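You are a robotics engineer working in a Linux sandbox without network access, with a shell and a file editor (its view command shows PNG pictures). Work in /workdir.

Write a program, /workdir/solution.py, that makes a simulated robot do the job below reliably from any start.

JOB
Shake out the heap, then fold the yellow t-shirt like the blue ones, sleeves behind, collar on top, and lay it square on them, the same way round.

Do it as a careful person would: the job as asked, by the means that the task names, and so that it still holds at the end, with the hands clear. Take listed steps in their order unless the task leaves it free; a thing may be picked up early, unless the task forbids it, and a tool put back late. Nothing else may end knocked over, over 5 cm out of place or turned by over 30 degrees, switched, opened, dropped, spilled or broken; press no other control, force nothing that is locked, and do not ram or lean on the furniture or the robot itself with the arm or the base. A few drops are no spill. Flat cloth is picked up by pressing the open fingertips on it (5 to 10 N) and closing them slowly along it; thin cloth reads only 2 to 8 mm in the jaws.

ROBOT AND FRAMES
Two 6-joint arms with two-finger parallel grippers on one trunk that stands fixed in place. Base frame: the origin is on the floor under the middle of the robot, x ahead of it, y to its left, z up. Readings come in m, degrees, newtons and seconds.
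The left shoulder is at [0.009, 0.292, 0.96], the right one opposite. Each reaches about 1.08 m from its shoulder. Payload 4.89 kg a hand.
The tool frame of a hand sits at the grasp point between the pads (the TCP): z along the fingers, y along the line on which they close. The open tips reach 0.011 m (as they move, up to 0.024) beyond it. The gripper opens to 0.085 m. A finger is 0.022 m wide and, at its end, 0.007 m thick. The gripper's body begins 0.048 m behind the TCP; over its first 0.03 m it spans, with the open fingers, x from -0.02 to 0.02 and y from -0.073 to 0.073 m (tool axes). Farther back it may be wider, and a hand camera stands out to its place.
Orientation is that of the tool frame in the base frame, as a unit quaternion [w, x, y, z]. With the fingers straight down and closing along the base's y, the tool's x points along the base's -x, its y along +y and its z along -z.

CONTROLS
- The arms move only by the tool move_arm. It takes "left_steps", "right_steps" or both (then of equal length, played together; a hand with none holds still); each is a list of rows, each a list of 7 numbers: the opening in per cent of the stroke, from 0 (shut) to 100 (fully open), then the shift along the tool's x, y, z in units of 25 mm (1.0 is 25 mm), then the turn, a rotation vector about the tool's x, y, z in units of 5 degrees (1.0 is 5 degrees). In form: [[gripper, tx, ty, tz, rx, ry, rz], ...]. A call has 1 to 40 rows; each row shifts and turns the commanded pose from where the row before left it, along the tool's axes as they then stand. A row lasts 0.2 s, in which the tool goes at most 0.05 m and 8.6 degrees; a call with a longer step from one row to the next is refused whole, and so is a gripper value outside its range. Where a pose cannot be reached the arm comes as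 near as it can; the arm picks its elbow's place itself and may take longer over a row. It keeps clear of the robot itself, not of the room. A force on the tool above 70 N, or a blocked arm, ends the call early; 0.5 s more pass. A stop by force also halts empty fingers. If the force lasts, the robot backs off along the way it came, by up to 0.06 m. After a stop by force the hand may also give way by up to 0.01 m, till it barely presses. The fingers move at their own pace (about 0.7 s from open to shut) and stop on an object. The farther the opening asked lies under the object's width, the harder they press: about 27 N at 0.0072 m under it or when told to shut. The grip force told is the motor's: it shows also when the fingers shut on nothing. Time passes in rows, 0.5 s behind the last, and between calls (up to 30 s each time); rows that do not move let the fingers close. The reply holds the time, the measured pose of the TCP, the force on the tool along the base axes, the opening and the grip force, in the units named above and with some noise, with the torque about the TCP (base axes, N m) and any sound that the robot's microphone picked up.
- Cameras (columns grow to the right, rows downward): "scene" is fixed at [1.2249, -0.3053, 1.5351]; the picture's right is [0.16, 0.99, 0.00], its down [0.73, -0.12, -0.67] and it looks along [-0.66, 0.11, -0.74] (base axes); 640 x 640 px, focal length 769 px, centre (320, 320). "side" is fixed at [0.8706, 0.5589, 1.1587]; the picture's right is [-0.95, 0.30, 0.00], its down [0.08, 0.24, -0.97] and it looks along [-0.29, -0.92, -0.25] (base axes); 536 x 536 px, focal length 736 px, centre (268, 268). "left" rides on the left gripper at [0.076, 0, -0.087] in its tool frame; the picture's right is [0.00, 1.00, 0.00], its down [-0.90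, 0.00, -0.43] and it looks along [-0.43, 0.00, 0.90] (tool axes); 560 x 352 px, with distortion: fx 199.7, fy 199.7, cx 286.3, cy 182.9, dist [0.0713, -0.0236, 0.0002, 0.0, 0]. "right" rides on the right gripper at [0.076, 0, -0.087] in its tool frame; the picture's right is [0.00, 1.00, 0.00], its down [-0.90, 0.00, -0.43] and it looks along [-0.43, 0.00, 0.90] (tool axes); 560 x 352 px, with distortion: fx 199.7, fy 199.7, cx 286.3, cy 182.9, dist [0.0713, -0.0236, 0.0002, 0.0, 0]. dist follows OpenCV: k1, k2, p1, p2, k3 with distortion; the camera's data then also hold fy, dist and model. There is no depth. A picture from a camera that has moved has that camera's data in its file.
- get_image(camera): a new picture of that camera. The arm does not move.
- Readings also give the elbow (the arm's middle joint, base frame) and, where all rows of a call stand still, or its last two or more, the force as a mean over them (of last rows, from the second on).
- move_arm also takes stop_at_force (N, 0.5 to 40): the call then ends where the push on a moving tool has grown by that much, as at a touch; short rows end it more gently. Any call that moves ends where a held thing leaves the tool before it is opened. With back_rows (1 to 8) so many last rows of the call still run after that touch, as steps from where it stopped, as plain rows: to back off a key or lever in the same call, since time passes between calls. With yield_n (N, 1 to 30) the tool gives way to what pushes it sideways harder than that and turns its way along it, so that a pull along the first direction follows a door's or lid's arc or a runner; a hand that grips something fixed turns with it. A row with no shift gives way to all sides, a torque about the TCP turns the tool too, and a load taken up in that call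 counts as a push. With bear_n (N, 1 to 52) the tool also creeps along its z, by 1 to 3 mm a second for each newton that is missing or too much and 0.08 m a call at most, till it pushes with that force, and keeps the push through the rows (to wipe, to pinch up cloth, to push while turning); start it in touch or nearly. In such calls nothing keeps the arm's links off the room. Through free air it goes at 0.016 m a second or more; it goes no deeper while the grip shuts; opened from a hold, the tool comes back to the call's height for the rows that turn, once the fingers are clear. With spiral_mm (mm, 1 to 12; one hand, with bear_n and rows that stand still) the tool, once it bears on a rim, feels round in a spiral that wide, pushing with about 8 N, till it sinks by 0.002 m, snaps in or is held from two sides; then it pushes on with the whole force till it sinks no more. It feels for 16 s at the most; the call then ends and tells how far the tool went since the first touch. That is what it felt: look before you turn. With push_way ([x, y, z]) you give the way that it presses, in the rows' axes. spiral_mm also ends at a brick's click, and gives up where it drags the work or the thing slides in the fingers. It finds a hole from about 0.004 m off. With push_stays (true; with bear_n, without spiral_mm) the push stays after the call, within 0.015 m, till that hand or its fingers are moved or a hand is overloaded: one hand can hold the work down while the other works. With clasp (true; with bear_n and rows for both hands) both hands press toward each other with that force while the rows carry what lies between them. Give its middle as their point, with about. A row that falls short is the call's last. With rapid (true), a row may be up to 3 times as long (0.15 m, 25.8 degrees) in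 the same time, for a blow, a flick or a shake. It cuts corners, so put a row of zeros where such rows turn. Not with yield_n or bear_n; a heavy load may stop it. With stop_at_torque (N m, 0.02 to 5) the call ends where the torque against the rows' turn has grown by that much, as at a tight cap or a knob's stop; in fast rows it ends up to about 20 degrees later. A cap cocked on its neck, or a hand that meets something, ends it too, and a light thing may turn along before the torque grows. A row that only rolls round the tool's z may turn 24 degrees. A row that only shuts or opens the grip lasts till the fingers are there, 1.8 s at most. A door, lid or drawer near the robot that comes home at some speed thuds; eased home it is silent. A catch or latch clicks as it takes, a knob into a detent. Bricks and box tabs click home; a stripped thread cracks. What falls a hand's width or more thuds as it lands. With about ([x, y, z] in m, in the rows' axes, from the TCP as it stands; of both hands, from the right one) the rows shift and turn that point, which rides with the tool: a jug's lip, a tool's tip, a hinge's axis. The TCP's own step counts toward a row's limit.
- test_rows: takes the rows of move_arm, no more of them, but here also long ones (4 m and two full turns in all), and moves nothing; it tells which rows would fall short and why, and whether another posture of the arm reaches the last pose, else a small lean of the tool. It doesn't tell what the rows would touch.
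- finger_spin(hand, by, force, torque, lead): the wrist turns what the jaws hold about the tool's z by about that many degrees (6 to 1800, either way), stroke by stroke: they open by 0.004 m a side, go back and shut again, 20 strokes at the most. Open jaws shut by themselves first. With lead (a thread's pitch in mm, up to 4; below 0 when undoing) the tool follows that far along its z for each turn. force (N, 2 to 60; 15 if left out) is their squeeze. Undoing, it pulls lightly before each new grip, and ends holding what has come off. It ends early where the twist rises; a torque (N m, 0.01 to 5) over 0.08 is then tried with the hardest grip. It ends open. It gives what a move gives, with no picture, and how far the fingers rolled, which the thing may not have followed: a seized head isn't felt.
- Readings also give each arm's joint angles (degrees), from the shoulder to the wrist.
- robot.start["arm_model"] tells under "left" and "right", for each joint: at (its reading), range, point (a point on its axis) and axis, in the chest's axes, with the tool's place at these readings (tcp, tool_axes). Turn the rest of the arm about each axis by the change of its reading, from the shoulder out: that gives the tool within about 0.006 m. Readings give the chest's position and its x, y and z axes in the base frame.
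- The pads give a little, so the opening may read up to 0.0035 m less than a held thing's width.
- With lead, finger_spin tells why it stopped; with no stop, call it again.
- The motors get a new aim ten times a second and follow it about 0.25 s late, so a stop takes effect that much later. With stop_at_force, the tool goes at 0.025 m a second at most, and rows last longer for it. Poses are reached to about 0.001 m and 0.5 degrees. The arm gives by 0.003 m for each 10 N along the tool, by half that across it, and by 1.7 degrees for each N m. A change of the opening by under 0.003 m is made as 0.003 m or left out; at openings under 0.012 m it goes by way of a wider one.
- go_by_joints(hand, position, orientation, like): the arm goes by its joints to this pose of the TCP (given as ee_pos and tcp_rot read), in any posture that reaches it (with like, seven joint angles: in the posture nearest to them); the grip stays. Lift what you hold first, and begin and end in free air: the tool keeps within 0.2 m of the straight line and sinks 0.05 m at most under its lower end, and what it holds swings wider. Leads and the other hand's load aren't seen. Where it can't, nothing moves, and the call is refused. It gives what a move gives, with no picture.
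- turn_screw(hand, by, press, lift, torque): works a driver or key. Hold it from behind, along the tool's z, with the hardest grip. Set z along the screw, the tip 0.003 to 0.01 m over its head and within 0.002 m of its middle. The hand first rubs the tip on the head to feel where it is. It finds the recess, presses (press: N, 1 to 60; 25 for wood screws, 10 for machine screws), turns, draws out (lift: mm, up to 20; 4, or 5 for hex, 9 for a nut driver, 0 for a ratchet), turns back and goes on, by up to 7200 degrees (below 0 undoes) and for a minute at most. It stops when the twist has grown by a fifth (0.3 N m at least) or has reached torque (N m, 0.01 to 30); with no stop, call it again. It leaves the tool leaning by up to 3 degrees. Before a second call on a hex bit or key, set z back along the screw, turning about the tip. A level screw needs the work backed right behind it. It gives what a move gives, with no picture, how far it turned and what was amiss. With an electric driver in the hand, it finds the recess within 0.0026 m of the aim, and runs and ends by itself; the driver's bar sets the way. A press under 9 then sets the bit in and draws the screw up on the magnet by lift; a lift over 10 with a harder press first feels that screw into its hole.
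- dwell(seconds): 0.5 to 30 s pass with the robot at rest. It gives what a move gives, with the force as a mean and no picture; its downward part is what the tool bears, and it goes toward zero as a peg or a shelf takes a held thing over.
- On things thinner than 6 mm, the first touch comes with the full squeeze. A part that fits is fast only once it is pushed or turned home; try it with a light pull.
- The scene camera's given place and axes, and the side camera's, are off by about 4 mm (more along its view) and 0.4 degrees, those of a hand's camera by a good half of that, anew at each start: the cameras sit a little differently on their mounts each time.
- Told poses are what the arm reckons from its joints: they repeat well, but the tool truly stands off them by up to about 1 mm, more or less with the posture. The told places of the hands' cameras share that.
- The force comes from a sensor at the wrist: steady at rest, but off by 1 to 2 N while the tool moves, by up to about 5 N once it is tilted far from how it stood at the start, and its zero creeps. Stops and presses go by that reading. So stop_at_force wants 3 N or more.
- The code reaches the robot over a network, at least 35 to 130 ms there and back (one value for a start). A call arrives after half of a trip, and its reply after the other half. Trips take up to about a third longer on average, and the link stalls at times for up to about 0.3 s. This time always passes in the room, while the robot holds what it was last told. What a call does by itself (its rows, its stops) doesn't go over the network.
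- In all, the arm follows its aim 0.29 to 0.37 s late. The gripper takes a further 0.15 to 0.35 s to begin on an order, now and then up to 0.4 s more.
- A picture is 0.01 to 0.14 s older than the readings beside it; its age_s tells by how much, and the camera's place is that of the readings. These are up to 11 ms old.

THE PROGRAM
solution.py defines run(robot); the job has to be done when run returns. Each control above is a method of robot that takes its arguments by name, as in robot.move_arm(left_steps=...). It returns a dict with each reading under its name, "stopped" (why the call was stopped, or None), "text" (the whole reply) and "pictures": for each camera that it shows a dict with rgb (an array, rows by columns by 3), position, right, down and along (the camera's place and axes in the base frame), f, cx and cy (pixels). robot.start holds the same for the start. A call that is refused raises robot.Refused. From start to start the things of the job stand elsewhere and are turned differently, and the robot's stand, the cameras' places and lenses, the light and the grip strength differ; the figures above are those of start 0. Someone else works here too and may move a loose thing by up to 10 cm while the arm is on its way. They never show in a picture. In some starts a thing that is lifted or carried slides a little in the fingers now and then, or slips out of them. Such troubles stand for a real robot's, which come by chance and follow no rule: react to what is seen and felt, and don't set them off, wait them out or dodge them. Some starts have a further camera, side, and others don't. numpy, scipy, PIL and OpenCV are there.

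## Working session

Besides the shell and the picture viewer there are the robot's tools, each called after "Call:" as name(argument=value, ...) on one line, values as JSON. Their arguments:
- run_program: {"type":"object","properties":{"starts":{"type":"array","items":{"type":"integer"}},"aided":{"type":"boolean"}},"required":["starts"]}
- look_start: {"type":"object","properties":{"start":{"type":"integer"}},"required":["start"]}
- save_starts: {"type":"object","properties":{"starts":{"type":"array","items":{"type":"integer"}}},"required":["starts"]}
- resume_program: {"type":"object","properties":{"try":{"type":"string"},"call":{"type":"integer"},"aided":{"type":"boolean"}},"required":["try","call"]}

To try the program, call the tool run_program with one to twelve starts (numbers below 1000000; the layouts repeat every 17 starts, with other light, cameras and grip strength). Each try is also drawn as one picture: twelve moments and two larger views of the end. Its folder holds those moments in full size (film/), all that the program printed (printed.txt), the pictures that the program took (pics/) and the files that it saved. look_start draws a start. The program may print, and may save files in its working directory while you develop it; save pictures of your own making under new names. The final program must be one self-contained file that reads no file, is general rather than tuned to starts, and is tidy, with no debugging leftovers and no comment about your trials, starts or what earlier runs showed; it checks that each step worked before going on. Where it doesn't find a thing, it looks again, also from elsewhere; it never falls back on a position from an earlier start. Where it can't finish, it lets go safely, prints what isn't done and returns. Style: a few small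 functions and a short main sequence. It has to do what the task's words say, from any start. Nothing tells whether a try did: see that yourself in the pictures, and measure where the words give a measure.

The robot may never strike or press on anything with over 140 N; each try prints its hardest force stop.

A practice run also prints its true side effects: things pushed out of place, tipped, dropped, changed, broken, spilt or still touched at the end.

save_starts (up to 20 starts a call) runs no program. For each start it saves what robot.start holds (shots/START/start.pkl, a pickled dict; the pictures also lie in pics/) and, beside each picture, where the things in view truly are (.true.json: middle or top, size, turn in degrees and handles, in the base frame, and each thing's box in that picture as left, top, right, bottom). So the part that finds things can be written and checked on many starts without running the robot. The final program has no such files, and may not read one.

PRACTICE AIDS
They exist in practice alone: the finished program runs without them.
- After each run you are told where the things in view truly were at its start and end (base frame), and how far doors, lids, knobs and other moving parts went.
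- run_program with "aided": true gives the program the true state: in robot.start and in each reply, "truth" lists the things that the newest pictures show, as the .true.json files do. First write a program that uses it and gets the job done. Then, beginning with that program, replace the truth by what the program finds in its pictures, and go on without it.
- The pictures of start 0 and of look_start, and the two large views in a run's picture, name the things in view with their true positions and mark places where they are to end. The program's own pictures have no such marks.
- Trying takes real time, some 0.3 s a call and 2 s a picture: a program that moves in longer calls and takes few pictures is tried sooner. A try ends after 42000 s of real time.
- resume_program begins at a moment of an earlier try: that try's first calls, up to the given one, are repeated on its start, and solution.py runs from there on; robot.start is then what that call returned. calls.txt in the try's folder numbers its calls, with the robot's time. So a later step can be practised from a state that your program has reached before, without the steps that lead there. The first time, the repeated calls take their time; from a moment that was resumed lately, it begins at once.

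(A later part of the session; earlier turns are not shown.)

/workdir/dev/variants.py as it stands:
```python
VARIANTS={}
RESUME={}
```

```bash
cd /workdir/dev; wc -l *.py; cat build.sh; cat core.py
```

```text
   248 core.py
    28 devlog.py
    11 ends.py
    19 evalheap.py
    13 evalhem.py
    18 evalpile.py
    21 exp1.py
    56 exp2.py
    34 exp3.py
    10 flaps.py
    12 flaps2.py
    10 flats.py
    15 heaps.py
   316 job.py
    28 kin.py
   107 lib0.py
    31 mock.py
    74 mock2.py
    12 mockall.py
   239 old_core5.py
   145 old_job1.py
   188 old_job2.py
   220 old_job3.py
   244 old_job4.py
   252 old_job5.py
   292 old_job6.py
    91 old_skills1.py
   106 old_skills3.py
   134 old_skills4.py
   140 old_skills5.py
   153 old_skills6.py
   184 old_vision4.py
   201 old_vision5.py
   216 old_vision6.py
    21 packets.py
    12 raw.py
    17 reach.py
    13 reach2.py
    27 reach3.py
     7 replay.py
    25 sheet.py
   153 skills.py
    14 t1.py
    18 t2.py
    26 t3.py
    18 t4.py
    26 tops.py
    43 util.py
     2 variants.py
   218 vision.py
  4508 total
cd /workdir/dev; cat core.py vision.py skills.py job.py devlog.py variants.py > ../solution.py
"""Shake out the yellow t-shirt, fold it like the blue ones and lay it on them."""
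import cv2
import numpy as np
from scipy.spatial.transform import Rotation

HANDS = ("left", "right")
SHOULDER = {"left": np.array([0.06, 0.42, 0.96]), "right": np.array([0.06, -0.42, 0.96])}
PARK = {"left": (0.45, 0.80, 1.10), "right": (0.45, -0.35, 1.10)}
UP = np.array([0.0, 0.0, 1.0])
STROKE = 0.085          # widest opening of the jaws
TIP = 0.024             # from the TCP to the ends of the shut fingers
TABLE = 0.739           # height of the table top
HAND_BALLS = np.array([(0, 0, -0.19, 0.048), (0, 0, -0.145, 0.047), (0, 0, -0.1, 0.042), (0, 0.038, -0.055, 0.024),
                       (0, -0.038, -0.055, 0.024), (0, 0, -0.02, 0.018), (0.081, 0, -0.098, 0.026)])
ROOM = np.full((28, 28), 0.02)      # gaps needed between the balls of the two arms; 2 are shoulder, 7 upper arm, the last 7 hand
ROOM[:9, :-7] = ROOM[:-7, :9] = 0.014
ROOM[8] = ROOM[:, 8] = 0.03
ROOM[:2, -7:] = ROOM[-7:, :2] = 0.04
LEANS = np.array([(a, b) for a in range(-60, 61, 6) for b in range(-60, 61, 6) if np.hypot(a, b) <= 60], float)


class Trouble(Exception):
    """A step did not work out."""


class Missed(Trouble):
    """The cloth was not caught, or not kept; it is worth another look and another try."""


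# ---------------------------------------------------------------- geometry

def unit(v):
    return v / np.maximum(np.linalg.norm(v, axis=-1, keepdims=True), 1e-9)


def heading(v):
    return np.degrees(np.arctan2(v[1], v[0]))


def toward(degrees):
    return np.stack([np.cos(np.radians(degrees)), np.sin(np.radians(degrees))], -1)


def left_of(v):
    return np.array([-v[1], v[0]])


def wrap(degrees, period=360.0):
    return (degrees + period / 2) % period - period / 2


def above(xy, height):
    return np.array([xy[0], xy[1], TABLE + height])


def tool_axes(yaw, lean):
    """Fingers down, turned by yaw, with their tips swung by lean (degrees toward x and y)."""
    yaw, lean = np.atleast_1d(yaw), np.atleast_2d(lean)
    turn = Rotation.from_rotvec(yaw[:, None] * UP, degrees=True)
    swing = Rotation.from_rotvec(np.c_[lean[:, 1], -lean[:, 0], 0 * lean[:, 0]], degrees=True)
    return (swing * turn).as_matrix() @ np.diag([-1.0, 1.0, -1.0])


def yaw_and_lean(axes):
    z = axes[:, 2]
    lean = unit(z[:2]) * np.degrees(np.arccos(np.clip(-z[2], -1, 1)))
    return heading(-(tool_axes(0.0, lean)[0] @ np.diag([-1.0, 1.0, -1.0])).T @ axes[:, 0]), lean


# ---------------------------------------------------------------- arms

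def arm_shape(hand, tip, yaw, lean):
    """Balls (x, y, z, radius) that enclose the arm in each given posture, and how far each is from the arm's limits."""
    axes = tool_axes(yaw, lean)
    side, base, z = (1 if hand == "left" else -1), SHOULDER[hand], axes[:, :, 2]
    tcp = tip - TIP * z
    wrist = tcp - 0.242 * z
    radius = np.linalg.norm((wrist - base)[:, :2], axis=1)
    swing = heading((wrist - base).T) + side * np.degrees(np.arcsin(np.minimum(1, 0.134 / radius)))
    inward = side * np.cross(np.c_[toward(swing), 0 * swing], UP)
    ahead = unit(side * np.cross(inward, z))
    knuckle = wrist - 0.1 * ahead
    fore = knuckle - 0.134 * inward
    span = np.linalg.norm(fore - base, axis=1, keepdims=True)
    way = (fore - base) / span
    along = np.minimum((span ** 2 + 0.425 ** 2 - 0.392 ** 2) / (2 * span), 0.425)
    elbow = base + along * way + np.sqrt(0.425 ** 2 - along ** 2) * side * np.cross(inward, way)
    links = [(base + 0.07 * inward, base + 0.15 * inward, 2, 0.065), (base + 0.138 * inward, elbow + 0.138 * inward, 7, 0.06),
             (elbow, fore, 6, 0.05), (fore, knuckle, 3, 0.05), (1.4 * knuckle - 0.4 * wrist, wrist, 3, 0.05)]
    balls = [np.c_[a + t * (b - a), 0 * swing + size] for a, b, count, size in links for t in np.linspace(0, 1, count)]
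    balls += [np.c_[tcp + axes @ ball[:3], 0 * swing + ball[3]] for ball in HAND_BALLS]
    roll = heading([-(axes[:, :, k] * ahead).sum(1) for k in (0, 1)])
    roll = yaw - swing + wrap(roll - yaw + swing)
    return np.stack(balls, 1), np.minimum.reduce([0.811 - span[:, 0], radius - 0.28, (170 - np.abs(roll)) / 500])


def clearance(balls, blocks):
    """How far the balls stay from the table and from blocks (middle, direction, half sizes, top)."""
    gap = balls[..., 2] - TABLE
    for middle, along, half, top in blocks.values():
        outside = np.maximum(np.abs((balls[..., :2] - middle) @ np.c_[along, left_of(along)]) - half, 0)
        gap = np.minimum(gap, np.hypot(np.linalg.norm(outside, axis=-1), np.maximum(balls[..., 2] - top, 0)))
    return (gap - balls[..., 3]).min(-1) - 0.004


def best_postures(options, blocks):
    """The cheapest pair of postures that the arms reach clear of each other, and by how much even that one misses.

    options[hand] holds arrays of equal length under at, yaw, lean and cost, and under end if the hand is to slide on."""
    balls, miss = {}, {}
    for hand, option in options.items():
        shapes = [arm_shape(hand, option[key], option["yaw"], option["lean"]) for key in ("at", "end") if key in option]
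        balls[hand] = shapes[0][0]
        miss[hand] = np.maximum(0, -np.min([np.minimum(slack, clearance(shape, blocks)) for shape, slack in shapes], 0))
    misses = miss["left"][:, None] + miss["right"]
    costs = options["left"]["cost"][:, None] + options["right"]["cost"] + 1e8 * misses
    best = (np.inf,)
    for chunk in np.split(np.argsort(costs, axis=None)[:4000], [1, 30, 200, 600, 1200, 2000, 3000]):
        if len(chunk) == 0 or costs.flat[chunk[0]] >= best[0]:
            break
        i, j = np.unravel_index(chunk, costs.shape)
        a, b = balls["left"][i][:, :, None], balls["right"][j][:, None]
        overlap = np.maximum(0, ROOM + a[..., 3] + b[..., 3] - np.linalg.norm(a[..., :3] - b[..., :3], axis=-1)).max((1, 2))
        best = min(best, *zip(costs[i, j] + 1e8 * overlap, misses[i, j] + overlap, i, j))
    return {h: {key: options[h][key][k] for key in ("at", "yaw", "lean")} for h, k in zip(HANDS, best[2:])}, best[1]


def lean_options(pose, others=LEANS[:0]):
    leans = np.vstack([pose["lean"], others])
    count = len(leans)
    return dict(at=np.tile(pose["at"], (count, 1)), yaw=np.full(count, pose["yaw"]), lean=leans, cost=((leans - pose["lean"]) ** 2).sum(1))


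def with_reachable_leans(poses, free, blocks):
    """The poses, with the hands named in free leaned as little off their wish as reach and clearance allow."""
    for others in (LEANS[:0], LEANS):
        found, miss = best_postures({h: lean_options(poses[h], others if h in free else LEANS[:0]) for h in HANDS}, blocks)
        if not miss:
            break
    if miss: log("   infeasible", round(miss, 4), {h: np.round(poses[h]["at"], 3) for h in HANDS})  # DEV
    if miss > 0.012:
        raise Trouble("the arms have no room for this move")
    return {hand: dict(poses[hand], lean=found[hand]["lean"]) for hand in HANDS}


def blend(a, b, t):
    return {h: {key: a[h][key] + t * (b[h][key] - a[h][key]) for key in a[h]} for h in HANDS}


def tcp_pose(pose):
    axes = tool_axes(pose["yaw"], pose["lean"])[0]
    return pose["at"] - TIP * axes[:, 2], axes


def row_between(a, b):
    (p, r), (q, s) = tcp_pose(a), tcp_pose(b)
    turn = Rotation.from_matrix(r.T @ s).as_rotvec(degrees=True)
    return [float(v) for v in (np.clip(100 * b["grip"] / STROKE, 0, 100), *(r.T @ (q - p) / 0.025), *(turn / 5))]


def rows_needed(a, b, step, turn):
    rows = np.array([row_between(a[h], b[h]) for h in HANDS])
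    most = max(np.linalg.norm(rows[:, 1:4], axis=1).max() * 0.025 / step, np.linalg.norm(rows[:, 4:], axis=1).max() * 5 / turn)
    return max(1, int(np.ceil(most)))


class Arms:
    """Both arms. A pose holds at (the fingertips' place), yaw, lean and grip (the opening)."""

    def __init__(self, robot):
        self.robot, self.reply = robot, robot.start
        self.blocks = {}                # what stands on the table, by name
        self.picked = {}                # the pose in which each hand last took cloth
        self.doubted = np.zeros(2)      # where the shirt lay when it last seemed to have been moved
        self.pose = {h: dict(self.measured(h), grip=min(STROKE, robot.start[h + "_width"])) for h in HANDS}

    def measured(self, hand):
        axes = Rotation.from_quat(np.roll(self.reply[hand + "_tcp_rot"], -1)).as_matrix()
        yaw, lean = yaw_and_lean(axes)
        return dict(at=self.reply[hand + "_ee_pos"] + TIP * axes[:, 2], yaw=yaw, lean=lean)

    def at(self, hand):
        return self.pose[hand]["at"].copy()

    def force(self, hand):
        return np.array(self.reply[hand + "_ft_force"])

    def holds(self, hand):
        return self.pose[hand]["grip"] == 0 and 0.0008 < self.reply[hand + "_width"] < 0.03

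    def choose(self, options):
        """The best of the options for the hands named there; the other hand counts as parked."""
        parked = {h: lean_options(dict(at=PARK[h], yaw=0.0, lean=np.zeros(2))) for h in HANDS}
        for hand, option in options.items():
            outward = heading((option["at"] - SHOULDER[hand]).T) + (10 if hand == "left" else -10)
            option["yaw"] = outward + wrap(option["yaw"] - outward)
        return best_postures({**parked, **options}, self.blocks)

    def plan(self, stops, scale):
        """The poses of both hands after each row."""
        path = [self.pose]
        for stop in stops:
            start, free = path[-1], [h for h in HANDS if h in stop and not stop.get("rigid")]
            goal = {h: dict(start[h], **{k: np.array(v, float) for k, v in stop.get(h, {}).items()}) for h in HANDS}
            goal = with_reachable_leans(goal, free, self.blocks)
            if not stop.get("ramp"):
                start = {h: dict(start[h], grip=goal[h]["grip"]) for h in HANDS}
            count = max(stop.get("rows", 1), rows_needed(start, goal, scale * stop.get("step", 0.046), scale * 7.8))
            for k in range(1, count + 1):
                last, pose = path[-1], with_reachable_leans(blend(start, goal, k / count), free, self.blocks)
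                parts = rows_needed(last, pose, scale * 0.049, scale * 8.4)
                path += [blend(last, pose, i / parts) for i in range(1, parts + 1)]
        return path

    def move(self, *stops, **options):
        """Go through the stops: each gives what changes for each hand, and perhaps rows, step, ramp or rigid."""
        path = self.plan(stops, 3 if options.get("rapid") else 1)
        hands = [h for h in HANDS if any(h in stop for stop in stops)]
        shut = [h for h in hands if self.pose[h]["grip"] == path[-1][h]["grip"] == 0]
        holding = shut if all(map(self.holds, shut)) else []
        most = 6 if "stop_at_force" in options else 12 if any(map(self.holds, HANDS)) else 40
        size = int(np.ceil((len(path) - 1) / np.ceil((len(path) - 1) / most)))
        for first in range(0, len(path) - 1, size):
            part = path[first:first + size + 1]
            rows = {h + "_steps": [row_between(a[h], b[h]) for a, b in zip(part, part[1:])] for h in hands}
            self.reply = self.robot.move_arm(**rows, **options)
            self.pose, astray = dict(part[-1]), False
            for hand in hands:
                wanted, seen = self.pose[hand], self.measured(hand)
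                miss = np.linalg.norm(seen["at"] - wanted["at"])
                if miss > 0.002 or "bear_n" in options:
                    self.pose[hand] = dict(wanted, at=seen["at"] - 0.0003 * self.force(hand) * ("bear_n" in options))
                if abs(wrap(seen["yaw"] - wanted["yaw"])) + np.linalg.norm(seen["lean"] - wanted["lean"]) > 2:
                    self.pose[hand] = dict(self.pose[hand], yaw=wanted["yaw"] + wrap(seen["yaw"] - wanted["yaw"]), lean=seen["lean"])
                astray |= miss > 0.025
            log_move(self, len(part) - 1, hands)  # DEV
            if not all(map(self.holds, holding)):
                raise Missed("the cloth slipped out of the fingers")
            if "stop_at_force" in options and self.reply["stopped"]:
                return
            if astray or self.reply["stopped"]:
                raise Trouble(self.reply["stopped"] or "an arm fell short of its goal")

    def picture(self, camera):
        reply = self.robot.get_image(camera=camera)
        log_picture(reply, camera)  # DEV
        return dict(reply["pictures"][camera], opening=self.reply.get(camera + "_width", STROKE))
```

```bash
cd /workdir/dev; cat job.py
```

```text
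# ---------------------------------------------------------------- the job

AHEAD = np.array([1.0, 0.0])
CUFF_SPAN = 0.39                                    # a little less than the shirt measures between the held cuffs
HEM_MARK, SLEEVE_MARK, TOP_MARK = 0.022, 0.3, 0.38  # distances from the hem at which the sides are taken
NEAREST = 0.34                                      # nearer than this, both hands abreast meet the robot
ROLL = 0.055                                        # height at which the collar is drawn over the shirt
DRAWN_BY_LIFT = ((0.01, 0.036, 0.069, 0.11, 0.16), (0.04, 0.1, 0.15, 0.2, 0.25))  # how far the hem follows the lifted collar


def survey(arms):
    """The pile, and where the shirt lies. Tells the arms that a wall may stand right behind the shirt."""
    pictures = look(arms, (0.6, -0.05), left=above((0.55, 0.3), 0.58), right=above((0.55, -0.15), 0.58))
    shirt = footprint(pictures, 0.02) or footprint(look(arms, (0.55, 0.6), left=above((0.55, 0.6), 0.58)), 0.02)
    if not shirt:
        raise Trouble("the yellow shirt is not to be seen")
    pile = find_pile(arms, bluest(pictures, np.array([0.55, 0.0])))
    shirt = see_shirt(arms, shirt["middle"], height=0.02)
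    wall = max(0.87, GRID[shirt["mask"]][:, 0].max())
    log("wall", wall)  # DEV
    arms.blocks["wall"] = (np.array([wall + 0.5, 0]), AHEAD, np.array([0.5, 2]), TABLE + 0.18)
    return pile, shirt["middle"]


def find_pile(arms, place):
    """Look at the blue shirts from straight above, and tell the arms of them."""
    for height in (0.42, 0.42, 0.5, 0.58, 0.5):
        pictures = look(arms, place, right=above(place - (0.02, 0), height))
        pile = pile_in(pictures)
        if pile and np.linalg.norm(pile["middle"] - place) < 0.025:
            arms.blocks["pile"] = (pile["middle"], pile["along"], np.array([pile["length"], pile["width"]]) / 2, TABLE + PILE_HEIGHT + 0.016)
            log("pile", pile["middle"], pile["along"], pile["length"], pile["width"])  # DEV
            return pile
        place = bluest(pictures, place)
    raise Trouble("the blue shirts are not to be seen")


def see_shirt(arms, place, eye=0.56, height=0.003):
    """The whole shirt, seen from above."""
    for eye in (eye, 0.56, 0.62):
        hand = "left" if place[1] > -0.05 else "right"
        shirt = footprint(look(arms, place, **{hand: above(place - (0.08 * eye, 0), eye)}), height)
        if shirt and shirt["whole"]:
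            return shirt
        place = shirt["middle"] - (0.03, 0) if shirt else place
    raise Trouble("the yellow shirt is not to be seen")


def lane_beside(pile):
    """The line to the left of the pile on which the spread shirt, sleeves near and hem far, has room."""
    x, y = pile["outline"].T
    least = np.max(y + np.where(x < 0.52, 0.22, 0.172))
    return max(0.2, least + np.interp(least, (0.4, 0.55), (0.04, 0)))


def corner_spot(corner):
    return dict(at=corner["at"] + 0.028 * corner["inward"], way=left_of(corner["inward"]), slide=0.005, play=80, tilt=0, height=0.003, opening=0.034)


def corners_to_lift(shirt, pile, heaped):
    """A left and a right corner off the pile: of a heap those farthest apart, else those on the side of the sleeves."""
    corners = [c for c in corners_of(shirt["mask"]) if beside(pile, corner_spot(c)["at"]) > 0.015] if shirt else []
    pairs = [(a, b) for a in corners for b in corners if a["at"][1] > b["at"][1] and np.linalg.norm(a["at"] - b["at"]) > 0.1]
    if not pairs:
        raise Trouble("no corners of the shirt are to be seen")

    def merit(pair):
        a, b = (corner["at"] for corner in pair)
        return np.linalg.norm(a - b) + 0.02 * sum(corner["likeness"] for corner in pair) - (0 if heaped else 0.6 * (a[0] + b[0]))

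    return max(pairs, key=merit)


def shake_out(arms, place, pile, heaped):
    """Lift the shirt by two corners, spread it, shake it and trail it down toward the robot; gives its place."""
    shirt = footprint(look(arms, place, left=above(place + (-0.08, 0.13), 0.33), right=above(place + (-0.03, -0.15), 0.33))) if heaped \
        else see_shirt(arms, place, height=0.008)
    pair, lane = corners_to_lift(shirt, pile, heaped), lane_beside(pile)
    log("corners", pair)  # DEV
    pinch(arms, dict(shirt, heaped=True), {hand: corner_spot(corner) for hand, corner in zip(HANDS, pair)})
    hang = abreast(0.6, lane, 0.44, min(CUFF_SPAN, span_of(arms) + 0.1 * heaped), **UPRIGHT)
    for hand, corner, other in zip(HANDS, pair, (-90, 90)):
        hang[hand]["yaw"] = np.clip(arms.pose[hand]["yaw"] + wrap(other - heading(corner["inward"])), -90, 110)
    arms.move({h: dict(at=arms.at(h) + (0.25 * (0.6 - arms.at(h)[0]), 0, 0.28)) for h in HANDS}, hang)
    span = stretch(arms, CUFF_SPAN)
    high, low = (dict(abreast(0.6, lane, height, span), rigid=True) for height in (0.44, 0.33))
    arms.move(low, low, high, high, low, low, high, high, rapid=True)
    arms.move(abreast(0.67, lane, 0.31, span, **UPRIGHT), abreast(0.365, lane, 0.025, span, **UPRIGHT))
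    release(arms, HANDS, opening=0.045)
    return np.array([0.48, lane])


def lay_out(arms, shirt, hem, lane):
    """Lift the shirt by the corners of its hem till it hangs free and trail it out flat, away from the robot; gives its place."""
    ends = hem["corners"]
    pinch(arms, shirt, {hand: dict(edge_spot(end + 0.015 * unit(other - end), hem["along"], play=50), yaw=yaw)
                        for hand, end, other, yaw in zip(HANDS, ends, ends[::-1], (-90, -100))})
    span = span_of(arms)
    yaws = {h: arms.pose[h]["yaw"] + wrap(90 - heading(ends[0] - ends[1])) for h in HANDS}
    limits = {turn: min(0.79, farthest(arms, lane, dict(yaws, right=yaws["right"] + turn))) for turn in (0, -10, -20, -30, 10)}
    turn = max(limits, key=lambda turn: limits[turn] - 0.0012 * abs(turn))
    limit, yaws["right"] = limits[turn], yaws["right"] + turn
    end = min(0.755, limit - 0.01)
    log("hem end", end, turn)  # DEV
    hang = {hand: dict(pose, yaw=yaws[hand]) for hand, pose in abreast(max(0.27, end - 0.44), lane, 0.47, span, **UPRIGHT).items()}
    arms.move(abreast(max(0.4, between(arms)[0] - 0.08), lane, 0.25, span, **UPRIGHT), hang)
    if V.pop("drop", 0): arms.move(dict(right=dict(grip=0.03), rows=3)); arms.move(dict(right=dict(grip=0.0), rows=3)); raise Missed("test drop")  # DEV
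    arms.move(shifted(arms, (0, 0), -0.05, rows=2), abreast(end - 0.06, lane, 0.035, span, **UPRIGHT))
    arms.move(dict(abreast(end, lane, 0.009, span, **UPRIGHT), step=0.03))
    release(arms, HANDS, AHEAD, wipe=min(0.02, limit - end - 0.008))
    return np.array([end - 0.2, lane])


def lies_flat(shirt, hem):
    """Whether the shirt lies on its face with all of its body spread out."""
    mask, middle, along = shirt["mask"], hem["middle"], hem["along"]
    log("flat", shirt["prints"], along, extent(mask, middle, along, 0.08), cover(mask, middle, along, (0.015, 0.36), (-0.135, 0.135)))  # DEV
    return not shirt["prints"] and along @ AHEAD < -0.9 and extent(mask, middle, along, 0.08) > 0.4 \
        and cover(mask, middle, along, (0.015, 0.36), (-0.135, 0.135)) > 0.98


def spread(arms, place, pile):
    """Shake the shirt out and lay it flat on its face beside the pile; gives its place and its width."""
    lay_outs_left = 0
    for _ in range(8):
        shirt = see_shirt(arms, place)
        hem, place = find_hem(shirt), shirt["middle"]
        log("area", shirt["mask"].sum() * CELL ** 2, "hem", bool(hem))  # DEV
        if hem and lies_flat(shirt, hem):
            return place, 2 * hem["half"]
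        try:
            if hem and lay_outs_left:
                place, lay_outs_left = lay_out(arms, shirt, hem, lane_beside(pile)), lay_outs_left - 1
            else:
                place, lay_outs_left = shake_out(arms, place, pile, heaped=shirt["mask"].sum() * CELL ** 2 < 0.055), 2
        except Missed as missed:
            log("missed", missed)  # DEV
            let_go(arms)
    raise Trouble("the shirt would not lie flat")


def fold_in(arms, place, pile, side, mark, guide):
    """Turn in the left (1) or right (-1) edge at mark from the hem, if the shirt is wider there than the pile.

    It is measured from the opposite edge. guide holds how far that runs straight, how far it lies from the middle,
    and how much farther the hem is tucked in, so that it ends hidden under the shoulders."""
    shirt = see_shirt(arms, place)
    corner, along = side_edge(shirt["mask"], -side * left_of(AHEAD), np.linspace(0.04, guide["length"], 7))
    out = -side * left_of(along)
    hem = corner + guide["half"] * out
    hem += (0.1 - extent(shirt["mask"], hem + 0.1 * along, -along)) * along
    cells = GRID[shirt["mask"]] - hem
    root = hem + max(mark, cells[np.argmax(cells @ (out - along))] @ along + 0.02) * along
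    reach, line = extent(shirt["mask"], root, out), pile["width"] / 2
    log("fold in", side, mark, "hem", hem, along, "beyond", round(reach - line, 4))  # DEV
    if reach < line + (0.012 if mark == HEM_MARK else 0.02):
        return
    while beside(pile, root + reach * out) < 0.046 and reach > line + 0.05:
        reach -= CELL
    line -= guide["tuck"] if mark == HEM_MARK else V.get("top_in", 0.003)
    target = min(2 * line - reach, 0.4 * reach + 0.6 * line - 0.054)
    turn_over(arms, shirt, root + reach * out, hem + mark * along + target * out, -out, 0.013 if mark == HEM_MARK else 0.02)


def fold_sides(arms, place, pile, body):
    """Turn each sleeve onto the back, then the hem's corner on its side, then whatever still stands out."""
    guides = {-1: dict(length=0.2, half=body / 2, tuck=0.01), 1: dict(length=0.34, half=pile["width"] / 2 - 0.003, tuck=0.018)}
    for side, guide in guides.items():
        for mark in (SLEEVE_MARK, HEM_MARK, TOP_MARK, SLEEVE_MARK, HEM_MARK):
            retried(fold_in, arms, place, pile, side, mark, guide)


def end_spots(shirt, band, bite, aside, height):
    """Spots for the two hands on the near end of the band."""
    way = band["along"]
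    middle, _, _ = middle_line(shirt["mask"], band["middle"] - (band["length"] / 2 - 0.04) * way, way, (0, 0.02, 0.04, 0.06))
    lines = [middle + side * aside * left_of(way) for side in (1, -1)]
    reach = [extent(shirt["mask"], line, -way) for line in lines]
    return {hand: dict(edge_spot(line - max(reach) * way, way, bite + np.ptp(reach), height, 40, 6), yaw=yaw)
            for hand, line, yaw in zip(HANDS, lines, (-90, 90))}


def slide_ahead(arms, place):
    """If the collar lies too near the robot for both hands, draw the shirt ahead under the left hand's fingertips."""
    band = band_of(see_shirt(arms, place)["mask"], AHEAD)
    way = band["along"]
    short = NEAREST + 0.015 - (band["middle"] - band["length"] / 2 * way)[0]
    if short > 0.02:
        spot = dict(at=band["middle"] + (band["length"] / 2 - 0.05) * way, way=left_of(way), slide=0, play=0, tilt=0, height=0, opening=STROKE)
        start = hover(arms, dict(left=spot), 0.08)["left"]["at"]
        arms.move(dict(left=dict(at=start), step=0.03, rigid=True))
        arms.move(dict(left={}, rows=5, rigid=True), dict(left=dict(at=start + np.append(short * way, 0)), step=0.015, rigid=True), bear_n=4)
        arms.move(dict(left=dict(at=arms.at("left") + 0.08 * UP), rigid=True))


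def lower_half(arms, way):
    """The middle of the hem, and how far the fold's right end leads its left; each hand's camera sees the edge on its side."""
    corners, folds = [], []
    for hand, out in zip(HANDS, (left_of(way), -left_of(way))):
        mask, _, seen = shirt_in(arms.picture(hand), 0.007)
        u, v = ((GRID[mask] - between(arms)) @ np.c_[way, out]).T
        u, v = (values[(np.abs(u) < 0.3) & (np.abs(v - 0.09) < 0.05)] for values in (u, v))
        if (u > 0).sum() * CELL ** 2 < 0.0002:
            raise Missed("the hem is not where it should be")
        rim = u[v > v.max() - 0.04]
        for ends, sign in ((corners, 1), (folds, -1)):
            edge = v[sign * u > np.max(sign * rim) - 0.04].max()
            ends.append(between(arms) + sign * np.max(sign * u[v > edge - 0.025]) * way + edge * out)
        if not seen[cell_of(folds[-1] - 0.01 * way - 0.025 * out)] or not seen[cell_of(folds[-1] - 0.01 * way)]:
            folds.pop()
    log("hem seen from", between(arms), "middle", np.mean(corners, 0), "askew", round((corners[1] - corners[0]) @ way, 3), "lead", round((folds[1] - folds[0]) @ way, 4) if len(folds) == 2 else None)  # DEV
    if abs((corners[1] - corners[0]) @ way) > 0.06:
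        raise Missed("the hem is not where it should be")
    return np.mean(corners, 0), np.clip((folds[1] - folds[0]) @ way, -0.015, 0.015) if len(folds) == 2 else 0


def fold_top(arms, place):
    """Draw the hem within reach and roll the collar half over it, low so that the sleeves stay in; gives the packet's place."""
    shirt = see_shirt(arms, place)
    band = band_of(shirt["mask"], AHEAD)
    log("band", band)  # DEV
    if V.pop("again", 0): raise Trouble("test restart")  # DEV
    if band["length"] < 0.39 or np.abs(band["widths"] - 0.18).max() > 0.04:
        raise Trouble("the sides are not folded in evenly")
    way, hem = band["along"], band["middle"] + band["length"] / 2 * band["along"]
    pinch(arms, shirt, end_spots(shirt, band, 0.036, 0.07, 0.003))
    grips = {h: arms.at(h)[:2] - between(arms) for h in HANDS}

    def over(point, height):
        return dict({h: dict(at=above(point + grip, height), **UPRIGHT) for h, grip in grips.items()}, step=0.03)

    limit = farthest(arms, hem[1], {h: arms.pose[h]["yaw"] for h in HANDS}) - 0.035
    excess = max(0, hem[0] - limit + 0.01)
    pull = np.clip(between(arms)[0] - NEAREST, 0, excess)
    turn, slack, hem = between(arms) - pull * way, max(excess - pull, 0.04), hem - excess * way
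    log("top limit", limit, "excess", excess, "pull", pull)  # DEV
    arms.move(over(turn, 0.04), over(turn, np.interp(excess - pull, *DRAWN_BY_LIFT)), over(turn, slack), over(turn + (slack - 0.01) * way, ROLL))
    for ahead, height in ((0.17, ROLL), (0.1, V.get("mid", 0.095)), (0.04, V.get("last", 0.09))):
        arms.move(over(hem - ahead * way, height))
        hem, lead = lower_half(arms, way)
        grips.update({h: grips[h] + side * V.get("gain", 0.4) * lead * way for h, side in zip(HANDS, (1, -1))})
    end = hem - max(0, hem[0] - limit - 0.015) * way + V.get("over", 0.0) * way
    arms.move(over(end - 0.01 * way, V.get("down", 0.055)), over(end, V.get("low", 0.018)))
    release(arms, HANDS, way, wipe=0.02 - max(0, end[0] - limit), opening=0.022)
    return end - 0.07 * way


def stack(arms, place, pile):
    """Lift the packet by its fold and trail it onto the pile, from the pile's collar to its fold; gives the pile."""
    shirt = see_shirt(arms, place, 0.45, 0.012)
    band = band_of(shirt["mask"], AHEAD)
    log("packet", band, shirt["prints"])  # DEV
    if not shirt["prints"] or band["length"] > 0.28 or band["width"] > 0.24:
        raise Trouble("the top is not folded over as it should be")
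    way, length = band["along"], band["length"]
    pinch(arms, shirt, end_spots(shirt, band, 0.034, 0.064, 0.006))
    axes = np.c_[way, left_of(way)]
    held = {h: dict(at=(arms.at(h)[:2] - between(arms)) @ axes + (0, (between(arms) - band["middle"]) @ left_of(way)),
                    yaw=arms.pose[h]["yaw"] - heading(way)) for h in HANDS}

    def over_pile(ahead, height, **rest):
        axes = np.c_[pile["along"], left_of(pile["along"])]
        return dict({h: dict(at=above(pile["middle"] + axes @ (grip["at"] + (ahead, 0)), PILE_HEIGHT + height),
                             yaw=grip["yaw"] + heading(pile["along"]), **UPRIGHT) for h, grip in held.items()}, **rest)

    hang, end = length - 0.025, V.get("end_in", 0.037) - length / 2
    arms.move(shifted(arms, 0.08 * way, 0.14), shifted(arms, 0.1 * way, hang + 0.08), over_pile(length / 2 + 0.05, hang + 0.035))
    now = pile_in([arms.picture(hand) for hand in HANDS])
    log("pile now", now and (now["middle"] - pile["middle"], heading(now["along"]) - heading(pile["along"]), now["length"], now["width"]))  # DEV
    if now and np.linalg.norm(now["middle"] - pile["middle"]) > 0.025:
        pile = dict(now, along=np.sign(now["along"] @ pile["along"]) * now["along"])
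        arms.move(over_pile(length / 2 + 0.05, hang + 0.035))
    arms.move(over_pile(length / 2 + 0.05, hang - 0.015, step=0.03), over_pile(length / 2 - 0.04, hang - 0.025, step=0.03),
              over_pile(end + 0.03, 0.05, step=0.03), over_pile(end, 0.018, step=0.02))
    release(arms, HANDS, -pile["along"], wipe=0.015, opening=0.03)
    return pile


def report(arms, pile):
    """Look at the shirt on the pile and say whether it lies as it should."""
    shirt = footprint(look(arms, pile["middle"], right=above(pile["middle"] - (0.03, 0), 0.42)), PILE_HEIGHT + 0.016)
    if not shirt or not shirt["prints"]:
        raise Trouble("the shirt does not lie face up on the pile")
    box = box_of(shirt["mask"], pile["along"])
    shift = (box["middle"] - pile["middle"]) @ np.c_[pile["along"], left_of(pile["along"])]
    larger = np.array([box["length"] - pile["length"], box["width"] - pile["width"]])
    print("off", shift, "size", round(box["length"], 3), round(box["width"], 3), "fill", round(shirt["mask"].sum() * CELL ** 2 / box["length"] / box["width"], 3))  # DEV
    arms.picture("scene")  # DEV
    edges, size = np.max(np.abs(shift) + np.abs(larger) / 2), np.abs(larger).max()
    print("Done:" if max(edges, size) <= 0.025 else "Not done neatly:",
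          f"the shirt lies folded on the pile, its edges within {100 * edges:.1f} cm and its size within {100 * size:.1f} cm of the pile's.")


def do_job(arms, pile, place):
    place, body = spread(arms, place, pile)
    fold_sides(arms, place, pile, body)
    slide_ahead(arms, place)
    place = retried(fold_top, arms, place)
    report(arms, retried(stack, arms, place, find_pile(arms, pile["middle"])))


def run(robot):
    setup(robot)  # DEV
    arms, pile = Arms(robot), None
    for _ in range(3):
        try:
            pile, place = (pile, np.array([0.55, lane_beside(pile)])) if pile else survey(arms)
            return do_job(arms, pile, place)
        except (Trouble, robot.Refused) as trouble:
            print(f"A step failed: {trouble}.")
            log("trouble", trouble)  # DEV
            let_go(arms)
            if V.get("once", 1): return arms.picture("scene")  # DEV
    print("Not done: the yellow shirt does not lie folded on the blue ones.")
```

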